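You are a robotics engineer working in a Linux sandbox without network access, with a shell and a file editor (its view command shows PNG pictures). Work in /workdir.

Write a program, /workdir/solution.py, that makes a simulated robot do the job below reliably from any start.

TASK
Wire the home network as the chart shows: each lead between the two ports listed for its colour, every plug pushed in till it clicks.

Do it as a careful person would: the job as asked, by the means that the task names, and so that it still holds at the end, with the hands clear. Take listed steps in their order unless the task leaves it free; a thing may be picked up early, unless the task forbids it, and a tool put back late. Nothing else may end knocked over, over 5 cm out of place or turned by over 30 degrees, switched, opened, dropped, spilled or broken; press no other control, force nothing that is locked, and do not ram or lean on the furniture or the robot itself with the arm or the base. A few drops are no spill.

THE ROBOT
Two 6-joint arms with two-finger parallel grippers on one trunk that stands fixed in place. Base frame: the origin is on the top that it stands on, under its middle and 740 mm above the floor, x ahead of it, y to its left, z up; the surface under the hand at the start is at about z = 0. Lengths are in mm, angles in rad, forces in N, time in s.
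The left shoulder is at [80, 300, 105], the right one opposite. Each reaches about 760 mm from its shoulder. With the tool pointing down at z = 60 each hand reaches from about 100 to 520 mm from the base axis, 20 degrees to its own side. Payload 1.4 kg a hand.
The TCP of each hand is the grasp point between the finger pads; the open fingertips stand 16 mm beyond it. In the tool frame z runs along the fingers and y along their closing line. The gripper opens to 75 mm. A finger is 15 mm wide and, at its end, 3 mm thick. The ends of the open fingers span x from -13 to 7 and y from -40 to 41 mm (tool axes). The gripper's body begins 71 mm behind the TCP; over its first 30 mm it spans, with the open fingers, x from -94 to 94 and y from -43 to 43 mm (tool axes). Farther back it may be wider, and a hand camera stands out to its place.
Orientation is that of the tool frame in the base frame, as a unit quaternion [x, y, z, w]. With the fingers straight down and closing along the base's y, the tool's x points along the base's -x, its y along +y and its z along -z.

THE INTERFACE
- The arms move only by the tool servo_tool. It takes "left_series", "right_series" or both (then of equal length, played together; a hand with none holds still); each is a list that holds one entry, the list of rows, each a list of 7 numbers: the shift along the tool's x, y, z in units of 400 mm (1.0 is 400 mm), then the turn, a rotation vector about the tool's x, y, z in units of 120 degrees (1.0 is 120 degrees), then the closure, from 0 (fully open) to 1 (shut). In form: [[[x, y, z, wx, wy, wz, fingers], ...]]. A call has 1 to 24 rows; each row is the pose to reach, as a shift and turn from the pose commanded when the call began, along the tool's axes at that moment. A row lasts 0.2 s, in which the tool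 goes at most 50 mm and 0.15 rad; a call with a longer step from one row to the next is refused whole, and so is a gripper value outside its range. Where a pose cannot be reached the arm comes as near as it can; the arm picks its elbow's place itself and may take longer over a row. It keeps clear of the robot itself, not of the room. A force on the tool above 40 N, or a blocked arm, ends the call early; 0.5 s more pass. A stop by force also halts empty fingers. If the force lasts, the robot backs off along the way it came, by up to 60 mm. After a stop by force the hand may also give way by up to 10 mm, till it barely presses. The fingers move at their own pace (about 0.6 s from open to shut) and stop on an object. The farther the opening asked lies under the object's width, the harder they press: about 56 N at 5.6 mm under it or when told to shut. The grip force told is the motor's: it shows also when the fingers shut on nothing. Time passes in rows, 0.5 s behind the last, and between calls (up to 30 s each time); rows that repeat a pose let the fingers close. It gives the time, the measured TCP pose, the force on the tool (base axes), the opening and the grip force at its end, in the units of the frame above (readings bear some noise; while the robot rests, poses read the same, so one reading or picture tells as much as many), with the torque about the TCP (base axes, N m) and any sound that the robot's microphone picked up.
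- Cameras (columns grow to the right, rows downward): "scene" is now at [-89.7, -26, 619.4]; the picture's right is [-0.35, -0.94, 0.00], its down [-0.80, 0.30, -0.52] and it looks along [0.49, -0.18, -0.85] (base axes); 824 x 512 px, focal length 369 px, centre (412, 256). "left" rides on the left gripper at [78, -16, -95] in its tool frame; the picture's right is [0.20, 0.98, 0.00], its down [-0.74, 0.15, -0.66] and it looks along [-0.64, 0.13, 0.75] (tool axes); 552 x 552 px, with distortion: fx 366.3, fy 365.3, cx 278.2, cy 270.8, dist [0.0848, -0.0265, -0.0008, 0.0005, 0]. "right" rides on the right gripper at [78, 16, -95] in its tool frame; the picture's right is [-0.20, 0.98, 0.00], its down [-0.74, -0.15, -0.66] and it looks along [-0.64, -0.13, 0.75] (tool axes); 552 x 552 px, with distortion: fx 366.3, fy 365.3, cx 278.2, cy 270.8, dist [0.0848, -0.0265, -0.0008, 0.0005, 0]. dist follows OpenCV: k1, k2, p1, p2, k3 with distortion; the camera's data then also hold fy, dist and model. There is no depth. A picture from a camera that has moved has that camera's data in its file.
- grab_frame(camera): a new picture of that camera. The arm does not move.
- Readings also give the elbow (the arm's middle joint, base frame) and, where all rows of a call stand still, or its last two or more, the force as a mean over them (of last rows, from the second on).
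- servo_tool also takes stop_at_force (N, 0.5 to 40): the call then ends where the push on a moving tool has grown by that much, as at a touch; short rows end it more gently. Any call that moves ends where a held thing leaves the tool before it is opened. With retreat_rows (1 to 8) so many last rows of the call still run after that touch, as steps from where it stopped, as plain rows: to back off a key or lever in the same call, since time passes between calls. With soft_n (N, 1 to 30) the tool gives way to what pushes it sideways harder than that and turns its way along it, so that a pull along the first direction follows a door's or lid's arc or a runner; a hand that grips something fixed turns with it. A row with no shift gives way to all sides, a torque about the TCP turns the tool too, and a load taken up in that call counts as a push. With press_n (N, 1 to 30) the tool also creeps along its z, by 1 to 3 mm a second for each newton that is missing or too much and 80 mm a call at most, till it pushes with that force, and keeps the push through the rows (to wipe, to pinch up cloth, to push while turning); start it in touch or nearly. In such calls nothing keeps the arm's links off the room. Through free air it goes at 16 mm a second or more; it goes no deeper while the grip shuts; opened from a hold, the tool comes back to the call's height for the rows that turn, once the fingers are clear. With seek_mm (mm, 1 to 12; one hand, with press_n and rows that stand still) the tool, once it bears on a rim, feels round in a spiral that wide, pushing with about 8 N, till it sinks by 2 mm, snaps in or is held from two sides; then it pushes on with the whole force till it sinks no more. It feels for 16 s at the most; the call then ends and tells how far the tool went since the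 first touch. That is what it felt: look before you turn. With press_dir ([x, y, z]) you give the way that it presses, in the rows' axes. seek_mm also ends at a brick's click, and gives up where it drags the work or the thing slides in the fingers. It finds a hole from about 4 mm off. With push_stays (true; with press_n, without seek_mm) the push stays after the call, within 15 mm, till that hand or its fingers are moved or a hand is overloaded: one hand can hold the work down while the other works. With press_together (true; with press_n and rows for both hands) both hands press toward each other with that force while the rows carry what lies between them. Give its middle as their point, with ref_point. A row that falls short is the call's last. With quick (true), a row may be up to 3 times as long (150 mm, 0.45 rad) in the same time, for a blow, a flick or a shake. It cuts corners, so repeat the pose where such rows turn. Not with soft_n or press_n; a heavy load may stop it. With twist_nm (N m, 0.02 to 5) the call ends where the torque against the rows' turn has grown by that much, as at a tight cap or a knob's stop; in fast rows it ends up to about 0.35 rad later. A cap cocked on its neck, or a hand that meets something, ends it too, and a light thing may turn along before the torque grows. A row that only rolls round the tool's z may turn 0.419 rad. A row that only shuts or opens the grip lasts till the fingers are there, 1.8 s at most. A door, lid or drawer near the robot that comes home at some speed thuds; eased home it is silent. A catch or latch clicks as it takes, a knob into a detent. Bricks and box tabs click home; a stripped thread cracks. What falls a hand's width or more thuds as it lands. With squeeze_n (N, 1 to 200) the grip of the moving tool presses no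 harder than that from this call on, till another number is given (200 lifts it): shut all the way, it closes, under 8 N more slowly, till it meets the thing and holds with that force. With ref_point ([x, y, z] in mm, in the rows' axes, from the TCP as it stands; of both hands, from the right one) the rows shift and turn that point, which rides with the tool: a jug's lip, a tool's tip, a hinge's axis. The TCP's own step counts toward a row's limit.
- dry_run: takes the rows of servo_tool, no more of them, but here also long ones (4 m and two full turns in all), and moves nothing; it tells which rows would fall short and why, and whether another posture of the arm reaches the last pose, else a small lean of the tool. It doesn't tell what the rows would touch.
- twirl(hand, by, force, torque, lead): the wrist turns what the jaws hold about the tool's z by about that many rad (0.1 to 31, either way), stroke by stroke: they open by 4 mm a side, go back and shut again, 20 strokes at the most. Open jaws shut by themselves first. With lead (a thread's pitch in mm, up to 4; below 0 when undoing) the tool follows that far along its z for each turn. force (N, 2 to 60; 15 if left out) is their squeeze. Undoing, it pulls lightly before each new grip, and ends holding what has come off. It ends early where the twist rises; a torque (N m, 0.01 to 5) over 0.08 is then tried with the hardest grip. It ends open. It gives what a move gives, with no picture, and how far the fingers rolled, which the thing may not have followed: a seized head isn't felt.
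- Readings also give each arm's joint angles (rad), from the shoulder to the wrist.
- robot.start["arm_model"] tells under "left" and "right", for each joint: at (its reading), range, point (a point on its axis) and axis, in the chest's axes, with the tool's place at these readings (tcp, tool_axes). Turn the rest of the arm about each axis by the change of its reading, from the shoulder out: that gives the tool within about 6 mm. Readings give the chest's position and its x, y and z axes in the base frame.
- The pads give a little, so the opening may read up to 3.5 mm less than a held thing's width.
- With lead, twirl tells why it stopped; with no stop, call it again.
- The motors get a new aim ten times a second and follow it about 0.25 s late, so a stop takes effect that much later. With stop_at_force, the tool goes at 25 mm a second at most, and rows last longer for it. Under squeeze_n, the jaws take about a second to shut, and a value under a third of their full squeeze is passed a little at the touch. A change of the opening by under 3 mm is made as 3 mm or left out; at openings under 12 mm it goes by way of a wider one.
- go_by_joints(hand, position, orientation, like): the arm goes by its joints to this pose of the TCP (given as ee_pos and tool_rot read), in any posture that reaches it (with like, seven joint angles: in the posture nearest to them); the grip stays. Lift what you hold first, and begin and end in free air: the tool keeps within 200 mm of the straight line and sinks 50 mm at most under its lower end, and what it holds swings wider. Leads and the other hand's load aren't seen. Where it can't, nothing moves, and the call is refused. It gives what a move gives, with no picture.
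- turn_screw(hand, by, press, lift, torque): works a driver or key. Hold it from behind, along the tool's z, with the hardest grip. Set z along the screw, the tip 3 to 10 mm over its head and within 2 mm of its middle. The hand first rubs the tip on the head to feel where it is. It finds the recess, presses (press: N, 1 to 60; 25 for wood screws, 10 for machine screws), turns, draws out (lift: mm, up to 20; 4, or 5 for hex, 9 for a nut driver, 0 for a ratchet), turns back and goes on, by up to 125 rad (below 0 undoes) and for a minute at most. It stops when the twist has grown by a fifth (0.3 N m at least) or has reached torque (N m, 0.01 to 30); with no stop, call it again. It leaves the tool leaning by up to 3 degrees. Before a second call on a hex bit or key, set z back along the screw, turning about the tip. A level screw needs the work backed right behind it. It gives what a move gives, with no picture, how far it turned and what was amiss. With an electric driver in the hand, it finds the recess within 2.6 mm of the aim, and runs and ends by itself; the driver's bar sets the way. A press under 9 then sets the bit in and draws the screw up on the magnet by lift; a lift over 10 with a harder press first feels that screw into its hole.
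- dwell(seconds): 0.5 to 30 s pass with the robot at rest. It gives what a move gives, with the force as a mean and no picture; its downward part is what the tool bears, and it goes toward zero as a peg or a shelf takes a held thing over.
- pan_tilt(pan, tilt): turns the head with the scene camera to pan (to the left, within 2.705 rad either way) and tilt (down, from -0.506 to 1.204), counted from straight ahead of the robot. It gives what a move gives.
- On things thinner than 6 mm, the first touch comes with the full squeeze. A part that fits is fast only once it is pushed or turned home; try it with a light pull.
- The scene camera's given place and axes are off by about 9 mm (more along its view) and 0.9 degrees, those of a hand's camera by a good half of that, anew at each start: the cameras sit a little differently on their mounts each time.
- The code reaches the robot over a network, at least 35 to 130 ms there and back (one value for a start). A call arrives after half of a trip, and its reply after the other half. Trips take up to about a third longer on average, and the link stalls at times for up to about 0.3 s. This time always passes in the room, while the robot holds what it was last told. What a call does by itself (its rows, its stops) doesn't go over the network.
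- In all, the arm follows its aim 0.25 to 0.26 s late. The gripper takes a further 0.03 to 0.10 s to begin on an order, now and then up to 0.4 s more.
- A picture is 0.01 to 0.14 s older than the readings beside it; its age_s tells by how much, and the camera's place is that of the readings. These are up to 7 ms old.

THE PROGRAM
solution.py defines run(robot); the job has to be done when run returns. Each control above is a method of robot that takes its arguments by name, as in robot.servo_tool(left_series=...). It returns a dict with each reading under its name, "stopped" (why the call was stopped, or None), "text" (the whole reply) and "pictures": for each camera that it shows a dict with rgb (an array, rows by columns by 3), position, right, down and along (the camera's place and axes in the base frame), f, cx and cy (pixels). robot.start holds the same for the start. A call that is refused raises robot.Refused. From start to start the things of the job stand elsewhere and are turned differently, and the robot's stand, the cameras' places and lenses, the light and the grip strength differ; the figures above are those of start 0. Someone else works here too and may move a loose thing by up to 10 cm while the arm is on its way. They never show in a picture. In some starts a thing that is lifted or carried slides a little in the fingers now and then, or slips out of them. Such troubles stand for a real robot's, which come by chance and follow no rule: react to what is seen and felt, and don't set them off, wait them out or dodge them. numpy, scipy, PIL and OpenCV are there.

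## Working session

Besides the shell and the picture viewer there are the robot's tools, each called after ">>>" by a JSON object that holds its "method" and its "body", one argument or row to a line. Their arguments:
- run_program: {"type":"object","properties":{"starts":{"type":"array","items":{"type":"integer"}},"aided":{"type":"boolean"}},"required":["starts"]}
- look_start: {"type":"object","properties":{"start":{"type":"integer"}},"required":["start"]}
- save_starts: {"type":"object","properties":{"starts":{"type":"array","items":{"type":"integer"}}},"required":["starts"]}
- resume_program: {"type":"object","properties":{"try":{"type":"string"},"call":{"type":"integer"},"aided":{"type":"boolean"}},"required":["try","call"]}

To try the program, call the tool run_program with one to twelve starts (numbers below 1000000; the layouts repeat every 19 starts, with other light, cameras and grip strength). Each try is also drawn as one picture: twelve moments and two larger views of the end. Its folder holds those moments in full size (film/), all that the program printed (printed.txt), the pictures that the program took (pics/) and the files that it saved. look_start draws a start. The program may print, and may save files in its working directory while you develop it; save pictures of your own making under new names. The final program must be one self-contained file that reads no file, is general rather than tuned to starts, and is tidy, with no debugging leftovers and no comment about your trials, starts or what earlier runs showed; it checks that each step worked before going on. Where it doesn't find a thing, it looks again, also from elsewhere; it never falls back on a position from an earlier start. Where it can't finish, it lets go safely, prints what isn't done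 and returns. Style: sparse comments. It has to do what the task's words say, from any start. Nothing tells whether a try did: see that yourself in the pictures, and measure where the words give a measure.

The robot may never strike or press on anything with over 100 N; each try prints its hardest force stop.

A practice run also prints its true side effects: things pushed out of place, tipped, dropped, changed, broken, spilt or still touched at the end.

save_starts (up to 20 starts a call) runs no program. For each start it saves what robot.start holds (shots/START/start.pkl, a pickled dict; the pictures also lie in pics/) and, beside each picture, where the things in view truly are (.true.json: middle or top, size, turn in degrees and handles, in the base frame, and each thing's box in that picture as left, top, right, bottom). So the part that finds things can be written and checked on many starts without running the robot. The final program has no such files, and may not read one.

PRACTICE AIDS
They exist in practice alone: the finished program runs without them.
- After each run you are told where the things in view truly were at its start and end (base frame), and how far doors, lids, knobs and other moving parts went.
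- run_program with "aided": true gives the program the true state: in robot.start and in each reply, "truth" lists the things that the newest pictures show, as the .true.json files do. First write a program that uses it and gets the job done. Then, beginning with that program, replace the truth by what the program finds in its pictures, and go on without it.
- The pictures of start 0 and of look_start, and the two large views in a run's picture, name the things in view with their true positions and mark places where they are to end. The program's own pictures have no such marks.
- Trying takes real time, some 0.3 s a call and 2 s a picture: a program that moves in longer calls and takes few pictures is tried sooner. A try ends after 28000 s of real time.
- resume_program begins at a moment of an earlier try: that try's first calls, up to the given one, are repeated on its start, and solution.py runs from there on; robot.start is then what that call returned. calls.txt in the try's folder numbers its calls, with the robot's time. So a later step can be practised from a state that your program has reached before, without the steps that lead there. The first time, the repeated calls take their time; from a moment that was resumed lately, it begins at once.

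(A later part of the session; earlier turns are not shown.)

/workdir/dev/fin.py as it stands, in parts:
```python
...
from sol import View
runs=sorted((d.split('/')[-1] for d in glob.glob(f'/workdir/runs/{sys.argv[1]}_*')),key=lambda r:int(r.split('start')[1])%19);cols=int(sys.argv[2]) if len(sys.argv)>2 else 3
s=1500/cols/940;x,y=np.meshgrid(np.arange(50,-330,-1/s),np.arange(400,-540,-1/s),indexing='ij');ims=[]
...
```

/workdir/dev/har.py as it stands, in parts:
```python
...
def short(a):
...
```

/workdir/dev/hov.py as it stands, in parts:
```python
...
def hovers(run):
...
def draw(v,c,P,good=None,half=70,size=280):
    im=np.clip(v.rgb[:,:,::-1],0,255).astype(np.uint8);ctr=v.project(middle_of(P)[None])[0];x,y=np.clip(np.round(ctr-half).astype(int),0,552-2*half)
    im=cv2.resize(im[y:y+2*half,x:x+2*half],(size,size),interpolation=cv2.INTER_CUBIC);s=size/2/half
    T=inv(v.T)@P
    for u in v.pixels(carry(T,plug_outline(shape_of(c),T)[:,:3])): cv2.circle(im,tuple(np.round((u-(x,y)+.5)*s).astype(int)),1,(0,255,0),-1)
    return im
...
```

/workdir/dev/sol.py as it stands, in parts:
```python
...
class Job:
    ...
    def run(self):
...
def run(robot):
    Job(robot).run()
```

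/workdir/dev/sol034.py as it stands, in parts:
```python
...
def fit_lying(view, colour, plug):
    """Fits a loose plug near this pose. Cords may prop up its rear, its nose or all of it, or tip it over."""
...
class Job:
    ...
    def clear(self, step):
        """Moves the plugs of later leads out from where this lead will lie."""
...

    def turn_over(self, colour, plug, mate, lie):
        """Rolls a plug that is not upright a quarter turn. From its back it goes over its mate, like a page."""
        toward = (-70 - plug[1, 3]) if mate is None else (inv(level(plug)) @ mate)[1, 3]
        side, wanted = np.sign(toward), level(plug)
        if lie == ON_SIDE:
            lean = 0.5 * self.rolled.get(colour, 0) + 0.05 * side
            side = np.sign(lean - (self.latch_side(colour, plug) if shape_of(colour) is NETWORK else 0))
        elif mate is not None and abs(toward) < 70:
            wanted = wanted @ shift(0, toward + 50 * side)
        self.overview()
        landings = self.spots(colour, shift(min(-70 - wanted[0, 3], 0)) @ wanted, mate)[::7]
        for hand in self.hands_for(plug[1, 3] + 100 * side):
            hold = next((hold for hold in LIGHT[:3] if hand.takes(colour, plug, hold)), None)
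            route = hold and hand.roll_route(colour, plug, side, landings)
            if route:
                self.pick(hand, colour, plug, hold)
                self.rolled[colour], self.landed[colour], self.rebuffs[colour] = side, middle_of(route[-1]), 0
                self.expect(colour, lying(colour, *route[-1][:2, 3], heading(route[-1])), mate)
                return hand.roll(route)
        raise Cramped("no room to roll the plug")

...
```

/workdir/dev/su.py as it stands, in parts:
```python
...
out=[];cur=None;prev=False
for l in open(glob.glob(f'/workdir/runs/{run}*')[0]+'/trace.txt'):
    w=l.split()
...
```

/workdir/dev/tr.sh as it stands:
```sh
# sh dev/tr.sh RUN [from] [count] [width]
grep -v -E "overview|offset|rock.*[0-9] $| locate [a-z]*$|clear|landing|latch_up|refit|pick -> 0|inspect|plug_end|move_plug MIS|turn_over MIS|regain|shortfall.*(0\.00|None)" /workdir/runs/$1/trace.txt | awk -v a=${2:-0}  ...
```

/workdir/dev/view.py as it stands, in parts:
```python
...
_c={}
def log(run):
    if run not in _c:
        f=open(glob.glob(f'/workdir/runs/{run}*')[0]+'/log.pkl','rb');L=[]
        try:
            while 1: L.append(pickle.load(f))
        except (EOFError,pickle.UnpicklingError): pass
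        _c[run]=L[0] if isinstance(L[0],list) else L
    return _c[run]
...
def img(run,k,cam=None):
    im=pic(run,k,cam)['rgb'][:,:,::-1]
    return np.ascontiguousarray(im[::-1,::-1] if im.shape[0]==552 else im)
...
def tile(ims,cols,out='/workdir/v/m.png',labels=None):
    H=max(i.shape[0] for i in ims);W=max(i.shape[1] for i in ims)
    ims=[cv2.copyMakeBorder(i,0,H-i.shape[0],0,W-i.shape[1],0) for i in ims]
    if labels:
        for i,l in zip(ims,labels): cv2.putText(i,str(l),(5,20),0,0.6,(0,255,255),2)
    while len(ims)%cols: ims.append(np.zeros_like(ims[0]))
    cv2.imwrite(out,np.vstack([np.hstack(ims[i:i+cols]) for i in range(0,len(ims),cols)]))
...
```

```bash
cd /workdir/dev; cat > hv.py <<'E'
# python3 hv.py cols size RUN:k ... : the hover picture that follows pick line k, with the present fit
from hov import *
cols,size=int(sys.argv[1]),int(sys.argv[2]);ims=[];lab=[]
for a in sys.argv[3:]:
    run,*ks=a.split(':');run=run if '_' in run else os.environ.get('R','034')+'_start'+run;H=list(hovers(run))
    for k0 in ks:
        k,c,P,v=next(h for h in H if h[0]>int(k0));B,h=fit_lying(v,c,P)
        print(run,k,c,short(P),short(B),short(h));ims.append(draw(v,c,B,half=int(os.environ.get('H',110)),size=size));lab.append(f'{run[9:]}:{k}')
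    import view;view._c.clear()
tile(ims,cols,labels=lab)
E
python3 hv.py 5 300 45:1484:1598 42:4377:4667:1590:2376:2469 39:3374:3404:1754 51:467:598 46:1695:3401 47:530
```

```text
034_start45 1487 blue <-64.4 16.6 0.4 | 59 -1 -7> <-78.8 5.4 14.5 | 58 1 9> 31/51
034_start45 1601 blue <-70.9 15.4 4.4 | 61 -4 -11> <-81.3 4.1 15.7 | 59 -2 8> 26/51
034_start42 4380 blue <-82.9 41.6 -3.5 | 87 -1 -20> <-94.4 5.6 2.8 | 80 19 4> 15/42
034_start42 4670 blue <-82.4 39.6 -3.1 | 83 2 14> <-88.1 46.0 1.2 | 80 2 11> 18/51
034_start42 1593 black <-228.3 -230.1 1.0 | -61 -1 -3> <-229.6 -227.5 -0.7 | -53 1 -2> 19/48
034_start42 2379 black <-223.6 -229.6 1.6 | -43 2 2> <-223.2 -230.3 1.4 | -44 2 1> 38/47
034_start42 2471 black <-181.1 -170.7 3.5 | -12 1 -1> <-180.9 -170.5 1.6 | -12 1 -0> 24/47
034_start39 3377 red <-122.3 356.6 -6.5 | 121 18 -25> <-118.0 343.1 18.8 | 116 -0 -5> 11/60
034_start39 3407 red <-127.8 356.5 0.2 | 131 1 -14> <-132.3 347.4 10.3 | 132 6 -13> 26/48
034_start39 1757 pink <-182.0 -299.0 2.6 | -94 -1 26> <-189.6 -298.3 11.4 | -71 -12 1> 17/59
034_start51 470 pink <-65.4 -297.6 2.4 | -78 2 -3> <-70.3 -298.6 6.3 | -76 -1 -2> 14/53
034_start51 601 pink <-55.2 -284.2 5.4 | -74 4 -1> <-61.9 -272.2 11.7 | -72 8 5> 14/54
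034_start46 1697 black <-129.0 -227.7 4.7 | -40 19 -1> <-136.7 -222.8 5.3 | -48 30 -2> 16/48
034_start46 3404 black <-107.7 -456.5 2.2 | -74 -1 -2> <-112.4 -434.2 -5.4 | -74 36 -1> 29/43
034_start47 532 pink <-32.0 -264.2 5.6 | -28 0 2> <-29.1 -265.9 3.9 | -27 -2 -0> 48/53
```

View /workdir/v/m.png

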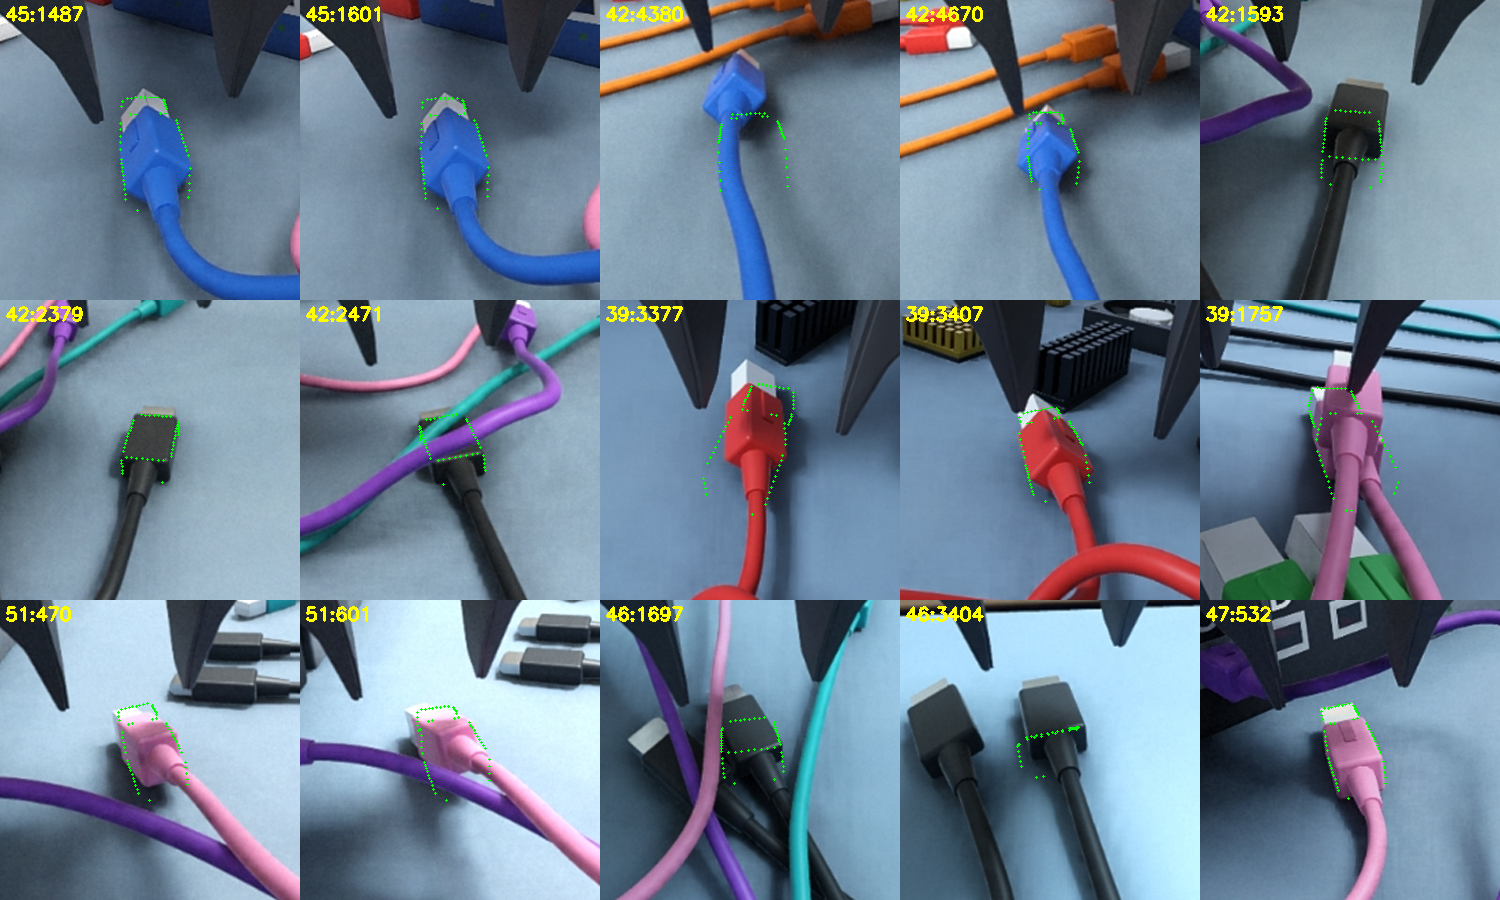

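```bash
cd /workdir; cat > dev/la.py <<'E'
# python3 la.py NNN: where the mate landed after a first insertion
import sys,re,glob
def P(s):
    v=[float(x) for x in s.replace('|','').split()];return '%5.0f %4.0f %2.0f|%4.0f'%tuple(v[:4])
rows=[]
for d in sorted(glob.glob(f'/workdir/runs/{sys.argv[1]}_*')):
    L=open(d+'/trace.txt').read().split('\n');done=set()
    for i,l in enumerate(L):
        w=l.split()
        if len(w)>4 and w[2]=='landing' and w[3] not in done and L[i+1].split()[2]=='pick':
            c=w[3];m=re.findall(r'<(.*?)>',l);first=re.findall(r'<(.*?)>',L[i+1])[0];ok=None
            for j in range(i+1,len(L)):
                u=L[j].split()
                if len(u)<4: break
                if ok is None and 'MISHAP' in L[j] or u[2]=='turn_over' and ok is None: break
                if 'snap' in L[j]: ok=True
                if ok and u[2]=='pick' and u[4]==c:
                    s=''
                    for k in range(j+1,min(j+40,len(L))):
                        x=L[k].split()
                        if x[2]=='fingers': s+=' room'+x[4].strip('()').split(',')[4]+' COV'*('COV' in L[k])
                        if x[2]=='shut': s+=' w'+x[-1]
                        if 'MISHAP' in L[k]: s+=' !!'+L[k].split('MISHAP')[1][:18];break
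                        if 'snap' in L[k] : s+=' OK';break
                        if x[2]=='locate':break
                    rows.append((c,d.split('start')[1],P(first),P(m[0]),P(m[1]),P(re.findall(r'<(.*?)>',L[j])[0]),s));done.add(c);break
for r in sorted(rows): print(r[0][:4],r[1],'F',r[2],' M',r[3],' pred',r[4],' got',r[5],r[6])
E
python3 dev/la.py 034 | sed -E 's/ +/ /g'
```

```text
blac 38 F -37 -363 3| 6 M -47 -324 2| 9 pred -57 -310 2| 57 got -60 -332 1| 48 room5.46 w15.0 w14.8 OK
blac 39 F -98 -358 3| 3 M -96 -321 4| 3 pred -110 -292 4| 77 got -108 -298 2| 69 room4.34 w15.1 !! the plug missed i
blac 40 F -26 -360 2| 5 M -35 -319 2| 11 pred -44 -306 2| 54 got -3 -317 4| 22 room5.46 w14.0 !! the plug slipped
blac 42 F -183 -173 3| -11 M -224 -230 1| -44 pred -239 -217 1| 115 got -38 -483 1| -54 room5.46 w15.2
blac 43 F -33 -363 3| -4 M -31 -326 4| -8 pred -40 -306 4| 53 got -44 -314 -1| 43 room5.46 COV w15.0 !! the plug missed i
blac 44 F -76 -340 1| 30 M -98 -308 2| 34 pred -110 -292 2| 77 got -108 -317 1| 67 room5.46 w14.8 w15.2 OK
blac 46 F -67 -447 2| -42 M -199 -485 3| -96 pred -265 -526 3|-137 got -188 -507 3|-101 room4.98 w14.9 OK
blac 47 F -130 -318 3| 10 M -134 -303 4| 1 pred -158 -282 4| 94 got -137 -308 4| 78 room5.46 w15.0 w14.7 OK
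blac 48 F -113 -474 3| 13 M -155 -376 3| 39 pred -211 -301 3| 114 got -121 -329 2| 70 room5.22 w14.6 OK
blac 51 F -97 -392 2| -5 M -98 -330 2| 8 pred -110 -292 2| 77 got -105 -328 2| 65 room5.46 w14.8 w14.8 OK
blac 60 F -56 -368 3| -4 M -57 -326 4| 0 pred -69 -307 4| 61 got -58 -337 2| 47 room5.46 w15.1 w15.1 OK
blue 38 F -84 -29 5| -8 M -78 10 4| -8 pred -104 -0 4| 71 got -120 -62 9| 63 room0.62 w13.1 w12.9 OK
blue 39 F -70 -11 6| 5 M -74 33 5| 9 pred -106 0 5| 72 got -114 -54 3| 67 room-0.80 !! no room for the f
blue 40 F -159 -340 3| -60 M -70 -264 4| -30 pred 13 -259 4| -4 got -10 -212 4| 8 room1.16 w12.6 w13.3 OK
blue 42 F -24 -7 7| 4 M -27 33 6| 5 pred -71 -14 6| 64 got -74 -83 6| 42 room-1.22 COV !! no room for the f
blue 43 F -59 4 8| -1 M -55 44 5| -1 pred -95 -3 5| 69 got -115 -67 6| 62 room0.11 !! no room for the f
blue 44 F -102 -17 11| -0 M -94 7 4| -2 pred -117 4 4| 74 got -114 -28 5| 65 room5.50 w13.3 OK
blue 45 F -24 11 6| -21 M -8 49 5| -21 pred -67 -16 5| 62 got -108 -120 4| 39 room5.46 COV w13.2 !! the arm was stopp
blue 46 F -108 -50 5| -27 M -74 -28 5| -33 pred -88 -6 5| 68 got -80 -41 4| 51 room0.21 !! no room for the f
blue 47 F -194 36 6| 34 M -179 -72 4| -20 pred -267 -219 4|-114 got -140 -136 12| -85 room4.98 w13.3
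blue 48 F -155 -40 7| -1 M -151 -1 5| -1 pred -172 13 5| 87 got -178 -21 6| 81 room5.46 w12.9 !! the plug missed i
blue 51 F -21 -13 6| 22 M -41 21 5| 25 pred -73 -13 5| 64 got -47 17 -1| 59 room5.46 w13.0 w13.2 OK
blue 60 F -107 -23 6| -12 M -87 -3 5| -20 pred -108 1 5| 72 got -146 10 5| 62 room5.46 w13.0 OK
gree 38 F -148 -116 3| -0 M -197 34 4| 39 pred -217 42 4| 98 got -197 18 6| 89 room5.46 w13.0 OK
gree 40 F -199 -132 4| -20 M -183 -58 5| -7 pred -215 14 5| 98 got -188 -37 7| 83 room5.46 w12.6
gree 42 F -164 -97 5| -25 M -225 -176 12| -43 pred -247 -182 12|-106 got -256 -194 8|-101 room4.95 w13.2 w13.0 OK
gree 43 F -202 38 3| 34 M -171 -112 3| -6 pred -196 -173 3| -93 got -173 -134 6| -71 room5.46 w12.5
gree 44 F -266 -87 6| -8 M -263 -67 3| -14 pred -312 -28 3| 129 got -216 -29 4| 95 room5.46 w12.9
gree 45 F -173 -110 4| -8 M -214 38 4| 31 pred -237 48 4| 102 got -202 14 5| 92 room5.46 w13.2 OK
gree 46 F -168 -42 4| 43 M -186 15 8| 41 pred -204 22 8| 95 got -41 -130 -2| 61 room2.56 w16.5 !! the grip missed
gree 47 F -188 -113 5| -5 M -169 -52 10| -1 pred -194 16 10| 92 got -179 -28 14| 66 room-0.75 !! no room for the f
gree 48 F -133 -243 -2| -85 M -197 22 4| 119 pred -186 25 4| 90 got -160 7 10| 107 room-1.22 !! no room for the f
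gree 51 F -271 9 -1| 72 M -275 45 1| 106 pred -278 44 1| 112 got -290 29 1| 139 room5.46 w11.2 room5.46 w11.2
gree 60 F -172 24 10| -9 M -169 35 11| -11 pred -191 61 11| 91 got -190 -50 8| 110 room5.46 w13.0 OK
oran 38 F -74 49 7| -3 M -69 89 4| -4 pred -92 89 4| 69 got -93 52 6| 62 room5.46 w13.1 OK
oran 39 F -47 67 6| -4 M -43 107 5| -5 pred -77 83 5| 65 got -79 42 8| 59 room5.46 w13.0 OK
oran 40 F -58 66 6| -1 M -60 107 5| -2 pred -89 88 5| 68 got -49 125 5| 60 room-0.27 !! no room for the f
oran 42 F -17 71 6| 8 M -22 111 6| 8 pred -62 75 6| 61 got -67 67 6| 54 room-0.75 !! no room for the f
oran 43 F -64 87 6| 0 M -63 127 4| -0 pred -98 91 4| 70 got -87 44 7| 57 room5.46 w13.0 OK
oran 44 F -67 71 6| 9 M -74 110 5| 10 pred -101 92 5| 71 got -94 52 8| 63 room5.46 COV w12.9 OK
oran 45 F -114 1 5| -23 M -80 65 3| -21 pred -94 90 3| 69 got -48 86 3| 52 room5.46 w12.9 OK
oran 46 F -192 -109 3| -30 M -186 -58 9| -1 pred -229 42 9| 102 got -125 -50 4| 91 room-0.27 w13.2
oran 47 F -210 -205 5| -27 M -186 -16 4| 29 pred -216 45 4| 98 got -225 4 8| 92 room5.46 w12.9 OK
oran 48 F -198 -255 6| -14 M -218 -76 6| 34 pred -309 5 6| 128 got -226 -36 3| 101 room1.64 w12.9 OK
oran 51 F -63 69 5| 1 M -63 109 4| 2 pred -93 89 4| 69 got -88 60 4| 64 room5.46 w13.0 OK
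pink 38 F -155 -225 4| 14 M -145 -263 4| 14 pred -164 -291 4| -84 got -152 -263 3| -72 room5.46 w13.1 OK
pink 39 F -184 -258 7| -32 M -189 -281 6| -26 pred -211 -293 6| -96 got -209 -272 8| -79 room5.46 w13.0
pink 40 F -140 -233 5| 34 M -116 -266 4| 35 pred -129 -300 4| -76 got -126 -273 3| -63 room5.46 w13.0 OK
pink 42 F -14 -286 7| -0 M -13 -326 6| -0 pred -55 -291 6| -60 got -45 -297 5| -46 room1.16 w13.0 w13.0 OK
pink 43 F -114 -258 5| -7 M -118 -297 4| -8 pred -136 -316 4| -78 got -126 -286 2| -69 room5.46 w13.2 OK
pink 44 F -202 -282 18| -91 M -198 -283 3| -81 pred -203 -283 3| -94 got -193 -268 4| -91 room5.46 w12.9
pink 45 F -174 -150 7| 41 M -124 -242 10| 13 pred -141 -268 10| -77 got -152 -254 6| -61 room-0.27 !! no room for the f
pink 46 F -33 -290 2| 26 M -23 -338 6| 21 pred -68 -298 6| -63 got -13 -335 7| -32 room2.12 w13.2 w0.0 !! the plug slipped
pink 47 F -34 -284 6| 19 M -20 -322 5| 19 pred -61 -294 5| -61 got -117 -221 6| -35 room-0.75 !! no room for the f
pink 48 F -32 -246 6| 29 M -13 -281 6| 29 pred -40 -281 6| -55 got -26 -278 5| -42 room-0.75 COV !! no room for the f
pink 51 F -69 -274 6| 2 M -75 -305 4| -19 pred -92 -309 4| -69 got -136 -232 4| -76 room-0.75 !! no room for the f
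pink 60 F -139 -228 5| -8 M -146 -268 6| -9 pred -165 -286 6| -84 got -152 -270 7| -71 room5.46 w13.3 OK
purp 38 F -45 -175 6| 1 M -43 -215 5| 1 pred -43 -237 5| -44 got -37 -222 4| -30 room5.46 w13.0 OK
purp 39 F -52 -50 5| 33 M -159 -353 4| -76 pred -162 -354 4| -84 got -119 -279 6| -73 room5.46 w13.0
purp 40 F -61 -175 7| -4 M -62 -216 4| -5 pred -54 -247 4| -48 got -58 -223 5| -31 room5.46 w13.0 OK
purp 42 F -123 -156 4| 12 M -113 -196 4| 13 pred -96 -276 4| -63 got -118 -218 4| -36 room5.46 w13.0 OK
purp 43 F -31 -198 6| -4 M -32 -238 5| -4 pred -39 -252 5| -46 got -33 -243 4| -40 room5.46 w13.0 OK
purp 44 F -49 -151 5| -18 M -63 -189 6| -18 pred -32 -225 6| -39 got -62 -197 5| -40 room5.46 w12.9 OK
purp 45 F -96 -149 6| -29 M -213 -320 10|-101 pred -211 -320 10| -96 got -221 -312 8|-136 room5.46 w12.9
purp 46 F -4 -149 6| -27 M -21 -185 6| -25 pred -10 -192 6| -28 got -21 -181 5| -21 room5.46 w13.0 OK
purp 47 F -83 -188 6| -12 M -91 -227 5| -13 pred -85 -270 5| -59 got -90 -241 6| -50 room5.46 w12.9 OK
purp 48 F -96 -144 5| 31 M -75 -178 4| 31 pred -45 -239 4| -45 got -53 -207 6| -42 room5.46 w12.9 OK
purp 51 F -111 -150 5| -9 M -111 -192 5| -9 pred -84 -269 5| -59 got -32 -225 6| -33 room5.46 w13.0 OK
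purp 60 F -44 -174 6| 1 M -42 -214 5| 1 pred -42 -235 5| -43 got -34 -223 5| -28 room5.46 w13.0 OK
red 38 F -2 278 5| -16 M -198 142 6| -96 pred -214 125 6|-115 got -187 143 6| -95 room5.46 w13.1 OK
red 39 F -234 66 8| -86 M -271 79 7|-108 pred -272 89 7|-125 got -122 357 -6| 121 !! the plug is not t
red 42 F -112 33 3| -41 M -153 9 7| -85 pred -154 50 7| -92 got -139 177 6|-115 room5.50 w2.2
red 43 F -130 316 4| 7 M -161 199 5| -23 pred -224 129 5|-119 got -126 162 8| -71 room5.46 w13.0 OK
red 44 F -33 259 6| -1 M -203 84 4| -89 pred -210 85 4|-109 got -184 108 5| -92 room-0.80 !! no room for the f
red 45 F -205 158 5| 28 M -50 -9 5| -4 pred -89 58 5| -75 got -90 -30 10| -89 room-1.22 !! no room for the f
red 46 F -181 169 3| 0 M -196 120 6| -36 pred -224 114 6|-116 got -148 180 3|-111 room5.50 w13.2 OK
red 47 F -149 171 5| 4 M -162 147 6| 9 pred -191 116 6|-106 got -141 136 4| -68 room5.46 COV w13.3 OK
red 48 F -126 369 5| 29 M -118 322 5| -13 pred -125 428 5| 82 got -10 367 4| 12 room5.46 w12.9 OK
red 60 F -204 209 5| 11 M -213 138 7| 2 pred -247 119 7|-124 got -233 105 8| -87 room5.46 w13.0 w13.3 OK
teal 38 F -123 -426 5| -2 M -124 -467 4| -3 pred -156 -387 4| -83 got -151 -423 5| -84 room5.46 w13.3
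teal 39 F -12 -95 7| 41 M -106 -417 3| -76 pred -116 -379 3| -74 got -110 -417 2| -82 room5.46 w13.2
teal 40 F -75 -460 5| 3 M -72 -500 4| 3 pred -124 -382 4| -76 got -140 -467 7| -95 room1.16 w13.3 w13.0 OK
teal 42 F -2 -433 7| -11 M -7 -474 6| -12 pred -77 -365 6| -65 got -81 -404 6| -64 room5.46 w13.0
teal 43 F -24 -455 6| -5 M -28 -495 6| -6 pred -95 -372 6| -69 got -44 -371 4| -48 room5.46 w13.2 OK
teal 44 F -19 -463 6| -5 M -22 -504 6| -5 pred -94 -372 6| -69 got -87 -419 2| -77 room5.46 w13.3
teal 45 F -101 -418 3| 21 M -94 -458 5| 21 pred -133 -383 5| -78 got -186 -354 9| -88 room5.46 w13.2 OK
teal 46 F -136 -297 5| 15 M -121 -320 5| 20 pred -137 -349 5| -77 got -173 -356 6| -90 room5.50 w13.2 OK
teal 47 F -34 -445 5| 7 M -30 -486 5| 6 pred -95 -372 5| -69 got -100 -286 6| -61 room5.46 w12.9 OK
teal 48 F -24 -404 6| -2 M -27 -445 6| -6 pred -82 -367 6| -66 got -56 -460 4| -69 room1.16 w13.3 w13.3 OK
teal 51 F -124 -416 4| 35 M -101 -449 4| 36 pred -135 -384 4| -78 got -96 -352 6| -53 room5.46 w13.0 w13.0 OK
teal 60 F -104 -411 6| 16 M -94 -449 7| 15 pred -131 -383 7| -78 got -96 -327 6| -60 room5.46 w13.0 OK
yell 38 F -43 276 6| 7 M -47 316 6| 7 pred -61 332 6| 67 got -78 271 8| 56 room5.46 w13.0 OK
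yell 39 F -67 196 7| -2 M -93 252 6| 5 pred -106 284 6| 75 got -35 235 5| 31 room5.46 w13.0 OK
yell 40 F -135 218 6| -7 M -128 258 5| -8 pred -151 289 5| 91 got -112 275 6| 72 room5.46 w13.0 OK
yell 42 F -28 255 6| -34 M -6 289 6| -34 pred -19 308 6| 55 got -30 274 4| 40 room5.46 w13.0 OK
yell 43 F -60 269 6| 6 M -64 309 5| 6 pred -79 327 5| 71 got -72 290 6| 41 room5.46 w13.0 OK
yell 44 F -18 311 6| 20 M -32 348 6| 20 pred -58 330 6| 66 got -69 300 0| 59 room0.11 !! no room for the f
yell 45 F -92 239 6| -15 M -81 278 5| -15 pred -96 305 5| 74 got -93 271 6| 63 room5.46 w13.2 OK
yell 46 F -3 246 6| 10 M -11 286 6| 11 pred -19 299 6| 53 got -11 271 6| 34 room5.46 w13.0 OK
yell 47 F -36 254 6| -37 M -12 286 6| -38 pred -22 310 6| 55 got -56 251 6| 47 room5.46 w13.3 OK
yell 48 F -10 278 6| 21 M -24 316 6| 20 pred -38 320 6| 60 got -60 261 6| 48 room5.46 w12.9 OK
yell 51 F -5 249 7| 23 M -21 285 6| 22 pred -28 294 6| 54 got -46 247 5| 41 room5.46 w13.2 OK
yell 60 F -92 201 5| -3 M -80 230 6| -10 pred -84 276 6| 67 got -70 244 6| 54 room5.46 w13.0 OK
```

```bash
cd /workdir/dev; grep -n "overview" ../runs/034_start60/trace.txt | awk '$1+0>0' | sed -E 's/.*k=//' | tr '\n' ' ' | cut -c1-200; echo; python3 hv.py 6 250 60:705:738:802:853:971:1022:1105:1240:1459:757:870:988
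```

```text
123 145 260 282 458 552 591 685 704 756 801 869 987 1028 1122 1256 1350 1476 1606 1717 1824 1934 2062 2179 2201 2225 2273 2325 2433 2553 2589 2696 2741 2816 3087 3142 3244 3323 3413 3475 3536 3598 366

034_start60 707 orange <-23.4 75.4 5.7 | -17 -1 0> <-23.7 75.4 5.8 | -17 -1 -0> 52/52
034_start60 741 orange <-25.0 44.4 5.5 | -4 -1 1> <-26.1 44.6 6.2 | -4 -1 1> 53/53
034_start60 804 orange <-91.1 83.9 6.2 | 18 -3 1> <-91.8 83.9 6.8 | 17 -3 0> 51/51
034_start60 855 orange <-112.3 86.7 7.4 | 38 -2 0> <-111.4 87.8 6.6 | 38 -3 1> 51/52
034_start60 973 orange <-102.3 106.7 7.2 | 15 -1 0> <-100.3 107.3 5.7 | 15 -1 -0> 51/52
034_start60 1024 orange <-40.0 124.1 4.1 | -9 -1 -1> <-42.3 122.5 5.5 | -8 -1 -1> 48/51
034_start60 1107 orange <-38.9 155.7 3.0 | -2 4 0> <-42.3 154.2 5.1 | -1 4 1> 51/51
034_start60 1242 orange <-17.3 220.1 5.3 | 3 -1 0> <-18.0 220.0 5.8 | 3 -1 0> 50/51
034_start60 1461 orange <-23.0 281.4 2.8 | -1 5 1> <-26.2 280.1 4.9 | -0 5 0> 50/51
034_start60 759 orange <-25.0 44.4 5.5 | -4 -1 1> <-24.8 39.7 5.3 | -6 -2 -1> 57/57
034_start60 872 orange <-112.3 86.7 7.4 | 38 -2 0> <-112.5 88.5 7.2 | 38 -4 1> 58/58
034_start60 990 orange <-102.3 106.7 7.2 | 15 -1 0> <-100.6 107.0 6.0 | 14 -1 -0> 57/57
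```

View /workdir/v/m.png

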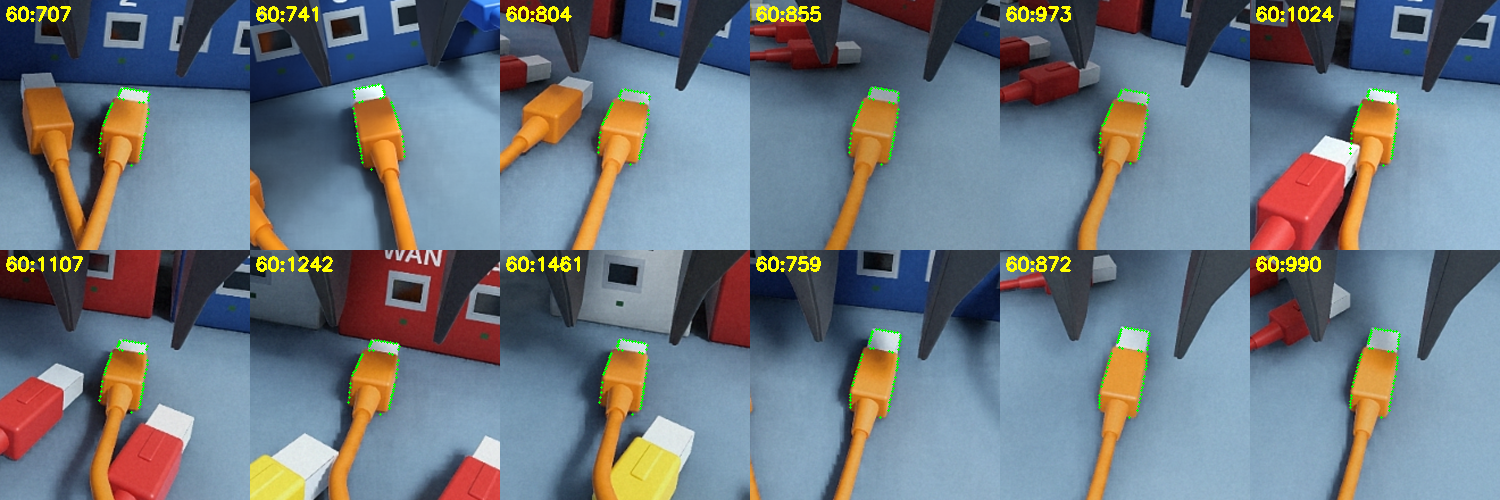

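```bash
cd /workdir; for s in 40 42 46; do echo == $s; grep -n -B3 "heard pop" runs/034_start$s/trace.txt | cut -c1-150; done; grep -E "shortfall.*(teal server)" runs/034_start40/trace.txt | tail -3;  grep -E "shortfall.*(purple panel)" runs/034_start42/trace.txt | tail -3; grep -E "shortfall.*(pink switch|blue switch)" runs/034_start46/trace.txt | tail -6; cat runs/034_start4[026]/printed.txt | cut -c1-200
```

```text
== 40
1211-7115 2869     descend -> False LANDED
1212-7116 2871     shut R -> None w 2.5
1213-7116 2871    pick -> 1 
1214:7117 2873    play -> True heard pop
== 42
146- 539  366    pick -> 0 
147- 541  371    regain L
148- 542  374    lay L <-200.0 -264.0 4.5 | -68 0 0>
149: 543  377     play -> True heard pop
== 46
755-4077 1839  put_down L
756-4077 1839   lay L <-60.0 -45.3 6.0 | 18 0 0>
757-4078 1842    regain L
758:4079 1845     play -> True heard pop
6896 2725   shortfall teal server LAN -> 0.00 k=6887
9617 4042   shortfall teal server LAN -> 0.00 k=9608
13789 5618   shortfall teal server LAN -> 0.00 k=13781
6846 2832   shortfall purple panel C -> 0.00 k=6839
8522 3850   shortfall purple panel C -> 0.00 k=8518
10009 5429   shortfall purple panel C -> 0.00 k=10005
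6449 3612   shortfall pink switch 6 -> 0.00 k=6443
6452 3612   shortfall blue switch 5 -> 0.00 k=6443
8047 4525   shortfall pink switch 6 -> 0.00 k=8040
8053 4525   shortfall blue switch 5 -> 0.00 k=8049
8813 5106   shortfall pink switch 6 -> 0.00 k=8802
8821 5106   shortfall blue switch 5 -> 0.00 k=8815
Not done: the red lead is not in modem LAN.
Not done: the red lead is not in firewall WAN.
Not done: the black lead is not in server USB.
plugged 15 failures {'red': 45, 'green': 1, 'blue': 2, 'black': 50} cpu 331 clock 5618
Not done: the blue lead is not in switch 5.
plugged 17 failures {'green': 4, 'blue': 30, 'black': 14} cpu 606 clock 5429
Not done: the green lead is not in switch 3.
plugged 17 failures {'red': 2, 'green': 43, 'orange': 1, 'blue': 6, 'pink': 6, 'black': 5} cpu 235 clock 5106
```

```bash
cd /workdir/dev; python3 - <<'E'
from view import *
import view
ims=[];lab=[]
for run,ks in [('034_start40',[13781]),('034_start42',[524,528,538,10005]),('034_start46',[8802,8815])]:
    L=log(run)
    for k in ks:
        while L[k][0]!='grab_frame':k-=1
        im=img(run,k);ims.append(cv2.resize(im if im.shape[0]==552 else im[:,150:662],(375,375),interpolation=cv2.INTER_AREA));lab.append(f'{run[9:]}:{k}')
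    view._c.clear()
tile(ims,4,labels=lab)
E
sh tr.sh 034_start42 520 12; sh tr.sh 034_start46 4040 16;  sh tr.sh 034_start40 7095 10
```

```text
 522 341 locate -> (<-57 -233 -1 | -3 8 2>,<-63 -290 4 | -11 -2 -0>) 
 522 341 move_plug black <-57 -233 -1 | -3 8 2> <-63 -290 4 | -11 -2 -0> <-200 -262 4 | -68 0 0>
 525 341 pick L black <-57 -233 -1 | -3 8 2>  True ANY
 530 341 fingers -> (0,0,-0.75,15.30,-1.22) 
 534 341 look L False -> . NOT PLACED
 536 366 shut L w 15.0
 542 374 lay L <-200 -264 4 | -68 0 0>
 543 377 play -> True heard pop
 786 387 locate -> (<-180 -173 2 | -18 -0 -1>,<-250 -235 2 | -73 2 1>) 
 786 387 move_plug black <-250 -235 2 | -73 2 1> <-180 -173 2 | -18 -0 -1> <-250 -260 4 | 0 0 0>
 789 387 pick L black <-250 -235 2 | -73 2 1>  True ANY
 794 387 fingers -> (0,0,0.00,26.80,5.46) 
4045 1783 fingers -> (0,0,-0.25,11.30,-1.31) COVERED
4045 1783 pick MISHAP no room for the fingers
4045 1783 move_plug blue <-9 -26 4 | 35 0 -0> None <-45 -0 6 | 35 0 0>
4048 1783 pick L blue <-9 -26 4 | 35 0 -0> (0.14,-0.44) False ANY
4059 1783 fingers -> (0,0,5.00,24.80,-2.00) COVERED
4061 1816 LANDED
4063 1821 LANDED
4065 1826 LANDED
4069 1828 shut L w 13.2
4076 1836 play -> False STOP stopped in row 5 (left hand): the force on the tool passed its limit at 40 N (the readings are from after the stop); the 
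4077 1839 put_down L
4077 1839 lay L <-60 -45 6 | 18 0 0>
4079 1845 play -> True heard pop
4079 1845 lay MISHAP the plug slipped
4081 1848 put_down -> <-60 -45 6 | 18 0 0> 
4082 1849 play -> True SHORT as far as the arm can: row 1 (row 1: joint 4 at its end (1 is at the shoulder); short by 5 mm and 0.035 rad) right_ee_pos
7108 2830 fingers -> (-41,0,-5.50,17.80,0.69) COVERED
7111 2859 LANDED
7113 2864 LANDED
7115 2869 LANDED
7116 2871 shut R w 2.5
7116 2871 pick -> 1 
7117 2873 play -> True heard pop
7118 2875 lay R <-56 -400 4 | 35 0 0>
7188 2887 locate -> (<-2 -340 2 | 27 1 0>) 
7188 2887 pick R black <-2 -340 2 | 27 1 0>  True ((0,0,0.00),(-2,0,0.20),(2,0,0.20),(4,0,0.40),(6,0,0.60))
```

View /workdir/v/m.png

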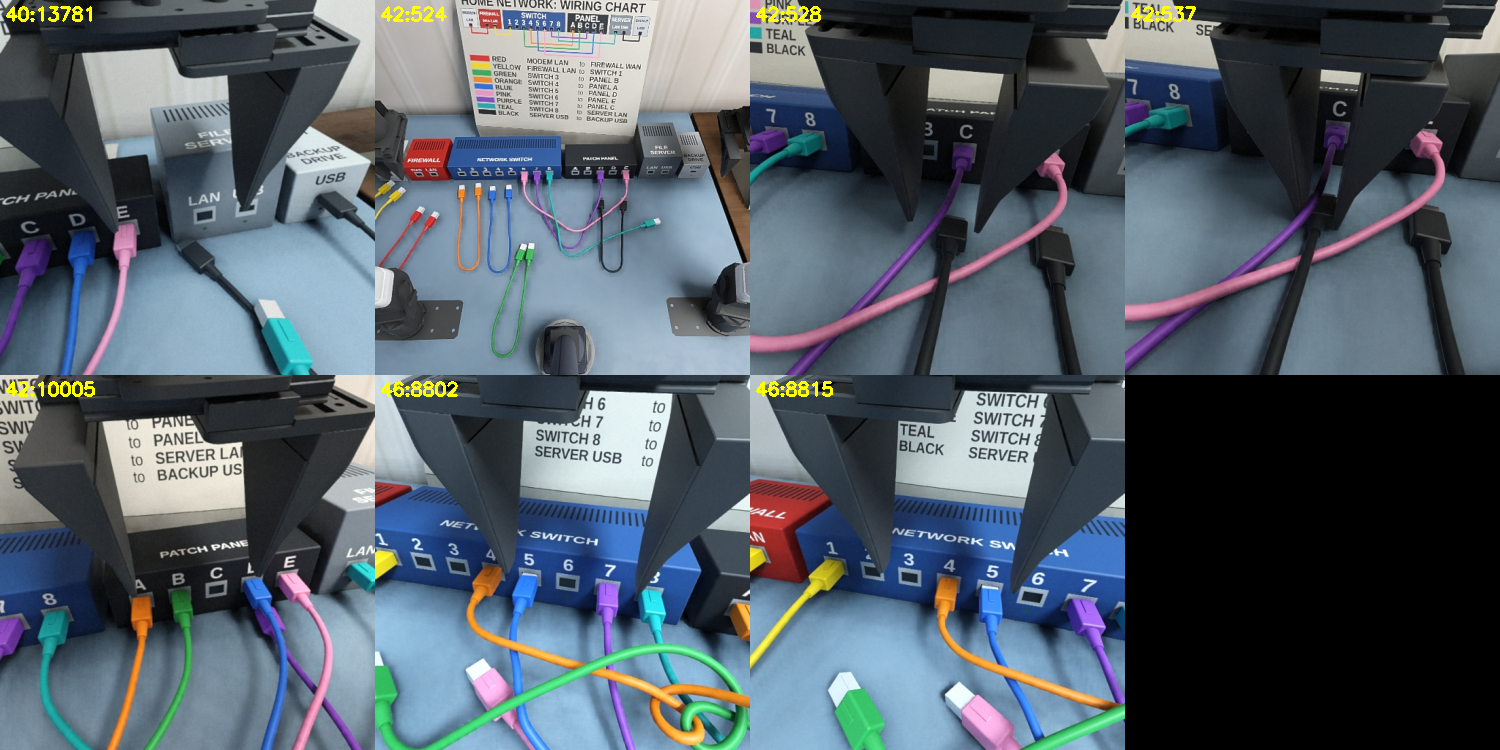

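```bash
cd /workdir; cat > dev/ins.py <<'E'
# python3 ins.py NNN: the insertions that were not plain
import sys,re,glob,collections
C=collections.Counter()
for d in sorted(glob.glob(f'/workdir/runs/{sys.argv[1]}_*')):
    L=open(d+'/trace.txt').read().split('\n');drift=False;n=0
    for i,l in enumerate(L):
        w=l.split()
        if 'SHORT' in l: drift=True
        if len(w)>2 and w[2]=='regain': drift=False
        if len(w)>4 and w[2]=='plug_in' and w[3] in 'LR':
            s=''
            for x in L[i+1:]:
                u=x.split()
                if len(u)<4 or u[2] in('locate','plug_end','overview','put_down','inspect','clear'): break
                if u[2]=='refit' and not s: s+='fit%s '%u[5]+re.search(r'<(.*?)\|',x).group(1)
                if u[2]=='offset': s+=' [%.1f %.1f %.1f]'%tuple(map(float,re.search(r'\[(.*?)\]',x).group(1).split()))
                if u[2]=='rock': s+='*' if 'snap' in x else '.'
                if u[2]=='push_home' and u[3] in 'LR': s+=' push'
                if 'MISHAP' in x: s+=' !!'+x.split('MISHAP')[1][-12:];break
            plain=re.fullmatch(r'fit\S+ [^\[]*( \[[^\]]*\]){1,3}(\*|\. \[[^\]]*\]\.*( push\.*)?\*|\* \[[^\]]*\])',s)
            C['drift' if drift else 'ok','USB' if 'USB' in l else 'RJ',('push' if 'push' in s else 'plain') if plain else 'fail' if '!!' in s else 'odd']+=1
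            if not plain and not drift and n<5: n+=1;print(d.split('start')[1],w[0],w[4][:2]+w[5][:3],s[:210])
print(sorted(C.items()))
E
python3 dev/ins.py 034
```

```text
38 505 seUSB fit0.59 30.9 -0.7 0.7  [3.6 -1.1 1.1]. [3.3 -1.2 0.8] [3.6 0.0 -2.1]. [6.8 -0.6 -1.8]... push*
38 910 moLAN fit0.75 39.4 0.7 3.1  [3.5 -0.7 2.5]. [4.1 -0.9 2.4]... push !!plug slipped
38 1046 fiWAN fit0.78 36.6 0.5 3.2  [2.9 -1.5 0.2]. [2.9 -1.5 0.3] [5.8 0.3 -0.6]. [12.9 1.8 2.1]*
39 1340 sw6 fit0.70 33.1 -0.0 16.6  [-8.9 -0.5 -5.5] [-8.8 -0.9 -1.7] [-8.9 0.4 0.6]. [-7.8 3.1 0.3] [-7.7 -0.3 -4.2] [-7.9 1.6 0.1] [-7.9 -1.9 -1.6] [-7.9 0.5 1.6] [-8.0 -0.9 -4.5] !!sed its port
39 2368 baUSB fit0.69 30.9 -0.2 5.4  [-3.1 -0.8 -0.3]. [-0.4 -0.2 0.1] [-1.2 -0.4 -0.1]. [0.2 -0.1 -0.1] [-0.7 -0.3 -0.1]. [0.5 0.0 -0.0] [0.3 -0.1 0.0]. [1.3 0.1 0.1] [0.9 -0.0 -0.0]. [1.9 0.2 0.3] [1.4 0.1 0.1]. [2.7 0.1 0
39 2450 seUSB fit0.66 24.5 -0.2 1.8  [1.3 -2.1 -0.9]. [1.5 -2.0 -0.3] [1.1 -0.8 -0.9]. [1.5 -0.5 -0.5] [1.8 0.5 1.8]. [1.8 0.6 1.9] [1.2 0.4 -1.4]. [1.1 0.3 -0.6] [1.8 1.0 0.8]. [1.2 1.0 1.3] [1.2 -1.5 -1.3]. [0.8 -1.4 -0.4]
39 2537 seUSB fit0.81 32.3 -0.2 1.9  [2.1 -2.0 -1.0]. [2.2 -2.1 -0.9] [3.4 -0.8 -0.1]. [5.9 -0.3 -0.0].*
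39 3139 sw1 fit0.94 40.8 0.5 4.3  [2.9 -2.1 -0.7]. [2.9 -2.1 -0.7] [4.8 -0.1 -0.5]. [9.9 0.3 -0.4]*
40 6677 paB fit0.97 33.9 -0.2 2.8  [1.4 3.6 2.1]. [1.2 3.6 1.9] [4.0 -0.1 -0.1]. [7.8 -0.4 -0.0].*
40 6755 sw3 fit0.74 21.5 -0.2 6.1  [0.2 2.7 0.8] [3.3 -0.2 -0.2]. [4.3 -0.3 0.0]... push !!plug slipped
40 6853 sw3 fit0.93 37.1 0.7 5.9  [3.6 -1.3 0.8]. [3.8 -1.4 1.0] [5.0 -0.1 0.5]. [5.0 -0.1 0.3].*
42 3924 seLAN fit0.75 36.5 -0.0 4.4  [1.3 3.5 -0.7]. [1.3 3.5 -0.8] [1.3 1.8 -0.7]. [1.2 1.9 -0.5] [2.3 -0.7 1.4]. [5.9 -0.1 -0.4].*
42 3986 paD fit0.77 35.2 -0.3 2.9  [2.0 4.8 1.2]. [2.0 4.8 1.1] [4.3 0.2 -0.5]. [10.2 -0.4 -0.4]*
43 259 paC fit0.87 33.6 -0.2 2.8  [3.7 0.0 0.6]. [3.7 -0.1 0.4] [3.9 -0.1 0.4]. [8.3 -0.4 -0.9]..*
43 476 seUSB fit0.51 24.4 -1.2 0.7  [0.7 -0.8 -1.1]. [-0.1 -0.8 -0.4] [0.5 0.7 -0.5]. [-0.2 0.7 0.3] [0.9 0.6 1.3]. [0.4 0.7 2.2] [0.5 1.4 -1.1] [0.7 0.6 -0.3]. [-0.0 0.7 0.7] [0.3 -1.9 -0.4] [1.7 -2.0 3.1]. [0.9 -2.2 3.7] 
43 857 seUSB fit0.60 34.4 0.0 3.4  [-0.2 -1.4 -0.4]. [-1.2 -1.6 0.1] [0.7 0.8 -0.1]. [1.8 0.2 0.5] [2.8 0.3 0.1]. [2.2 0.1 0.3] [3.2 0.3 0.2]. [2.4 0.1 0.7] [3.4 0.2 0.3]. [2.6 0.0 0.8] [3.5 0.2 0.3]. [2.6 0.0 0.8] [3.7 0.2
43 1147 seUSB fit0.68 30.4 0.1 1.7  [-1.1 -2.0 -0.5] [0.0 0.4 0.1]. [1.2 0.2 0.7] [2.3 0.4 0.1]. [1.4 0.2 0.7] [2.4 0.3 0.2]. [1.5 0.1 0.8] [2.6 0.3 0.2]. [1.5 0.1 0.8] [2.5 0.3 0.3]. [1.6 0.1 0.5] [2.6 0.2 0.3]. [1.5 0.0 0.
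43 1354 seUSB fit0.26 30.0 -0.0 1.4  !! the fingers
44 1562 sw8 fit0.81 42.3 -0.1 4.9  [0.9 -0.9 -6.9] [1.1 -0.6 -4.4] [1.0 -1.2 -4.3] [0.8 2.0 -2.7] [3.4 0.1 -1.9]. [12.4 -2.1 -2.8]*
44 2347 moLAN fit0.71 38.5 0.5 2.5  [3.8 3.3 0.0]. [4.0 3.3 0.1] [5.5 1.3 -0.7]. [9.3 0.5 -0.9].*
44 2420 fiWAN fit0.77 37.2 0.6 2.0  [2.9 4.0 -1.4]. [3.2 4.0 -1.5] [5.8 0.7 -0.3]. [8.8 0.3 -0.2]..*
45 1116 seUSB fit1.00 33.8 0.2 -3.2  [1.5 -0.4 1.2]. [0.9 -0.3 1.0] [3.2 0.6 -0.3]. [6.2 0.2 1.4]..*
45 1330 sw5 fit0.69 34.9 -0.1 5.3  !! was stopped
45 2437 sw4 fit0.85 35.0 0.5 5.0  [1.6 -3.1 -0.7]. [1.7 -3.1 -0.7] [3.9 0.1 -0.6]. [9.2 0.2 -0.5]*
45 2604 fiLAN fit0.92 36.6 0.2 3.7  [1.4 -2.6 -1.6]. [1.5 -2.6 -1.4] [4.0 -0.1 -0.5]. [9.0 0.0 -0.4]*
45 2650 moLAN fit0.62 35.0 0.7 3.9  [2.1 -2.5 -0.6]. [3.5 -2.8 -1.1] [2.8 -2.5 0.2]. [3.3 -2.5 0.2] [2.4 -0.9 0.1]. [3.3 -1.1 -0.2] [5.4 0.5 -0.8]. [9.9 0.6 -0.9].*
46 432 paE fit0.94 34.9 -1.1 1.6  [7.8 0.1 4.8]. [7.7 0.1 4.9]... push !!plug slipped
46 508 paE fit0.94 36.2 -1.3 2.2  [9.4 1.7 5.0]. [9.3 1.7 5.1]... push !!plug slipped
46 630 paE fit0.80 31.7 -1.1 2.7  [7.9 0.7 5.3]. [7.8 0.7 5.4]... push !!plug slipped
46 703 paE fit0.94 37.0 -1.2 2.0  [9.7 2.2 6.1]. [9.6 2.1 6.2]... push !!plug slipped
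46 777 paE fit0.91 34.8 -1.0 2.5  [8.4 0.8 6.2]. [8.3 0.8 6.2]... push !!plug slipped
47 486 paE fit0.52 33.5 -1.4 -7.4  [1.4 8.7 -2.7] !!sed its port
47 2356 paA fit0.94 36.3 -0.1 0.8  [0.8 2.7 9.7] !!sed its port
47 2463 paA fit0.94 35.4 -0.3 -2.1  [2.1 1.7 9.4] !!sed its port
48 805 baUSB fit0.71 27.6 0.0 7.1  [-8.2 12.7 -6.4] !!sed its port
48 873 baUSB fit0.61 29.8 0.1 9.7  [-5.2 4.5 -3.3] [-4.5 3.7 -1.7] [-4.5 2.1 3.0] [-4.4 1.8 2.9]. [-0.7 0.8 3.0] [-1.2 0.6 2.8] [-1.1 0.6 2.8]. [-0.6 0.7 2.7] [-1.0 0.5 2.5]. [-0.5 0.7 2.5] [-0.6 0.4 2.7]. [-0.2 0.5 2.9] !!
48 1051 baUSB fit0.65 36.5 -0.4 2.3  [1.7 -4.9 -4.8]. [1.9 -4.9 -4.7] [2.5 -0.9 -0.2]. [6.6 0.1 -0.3].*
48 1110 seUSB fit0.74 37.1 -0.6 1.2  [3.2 -6.1 -4.7]. [3.3 -6.1 -4.7] [3.6 0.6 -2.0]. [6.6 -0.6 -1.8]..*
48 1157 seLAN fit0.90 31.8 -0.4 3.0  [2.7 -1.9 -4.6]. [2.9 -1.9 -4.6] [4.5 -1.0 -1.0]. [9.7 -0.7 -0.8]... push*
51 3268 sw3 fit0.78 27.9 0.7 7.8  [1.5 -8.0 2.9]. [3.8 -7.2 1.8]... push !!plug slipped
60 518 seUSB fit0.69 29.9 -0.4 1.3  [3.0 0.6 0.6]. [3.0 0.6 0.6] [4.2 0.5 -0.9]. [5.7 -0.3 -0.7]... push*
60 2367 sw1 fit0.90 37.7 0.5 6.6  [2.0 -3.1 -0.2]. [2.1 -3.0 -0.2] [4.5 -0.0 -0.5]. [9.8 0.2 -0.4]*
60 2986 sw3 fit0.90 36.2 -0.1 4.1  [1.3 -0.6 4.3]. [1.4 -0.6 4.3] [4.2 -0.3 -0.0]. [10.9 -0.2 -0.2]*
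[(('drift', 'RJ', 'fail'), 5), (('drift', 'RJ', 'odd'), 10), (('drift', 'RJ', 'plain'), 22), (('drift', 'RJ', 'push'), 1), (('drift', 'USB', 'fail'), 1), (('drift', 'USB', 'odd'), 2), (('drift', 'USB', 'push'), 2), (('ok', 'RJ', 'fail'), 18), (('ok', 'RJ', 'odd'), 27), (('ok', 'RJ', 'plain'), 107), (('ok', 'RJ', 'push'), 11), (('ok', 'USB', 'fail'), 9), (('ok', 'USB', 'odd'), 8), (('ok', 'USB', 'plain'), 7), (('ok', 'USB', 'push'), 3)]
```

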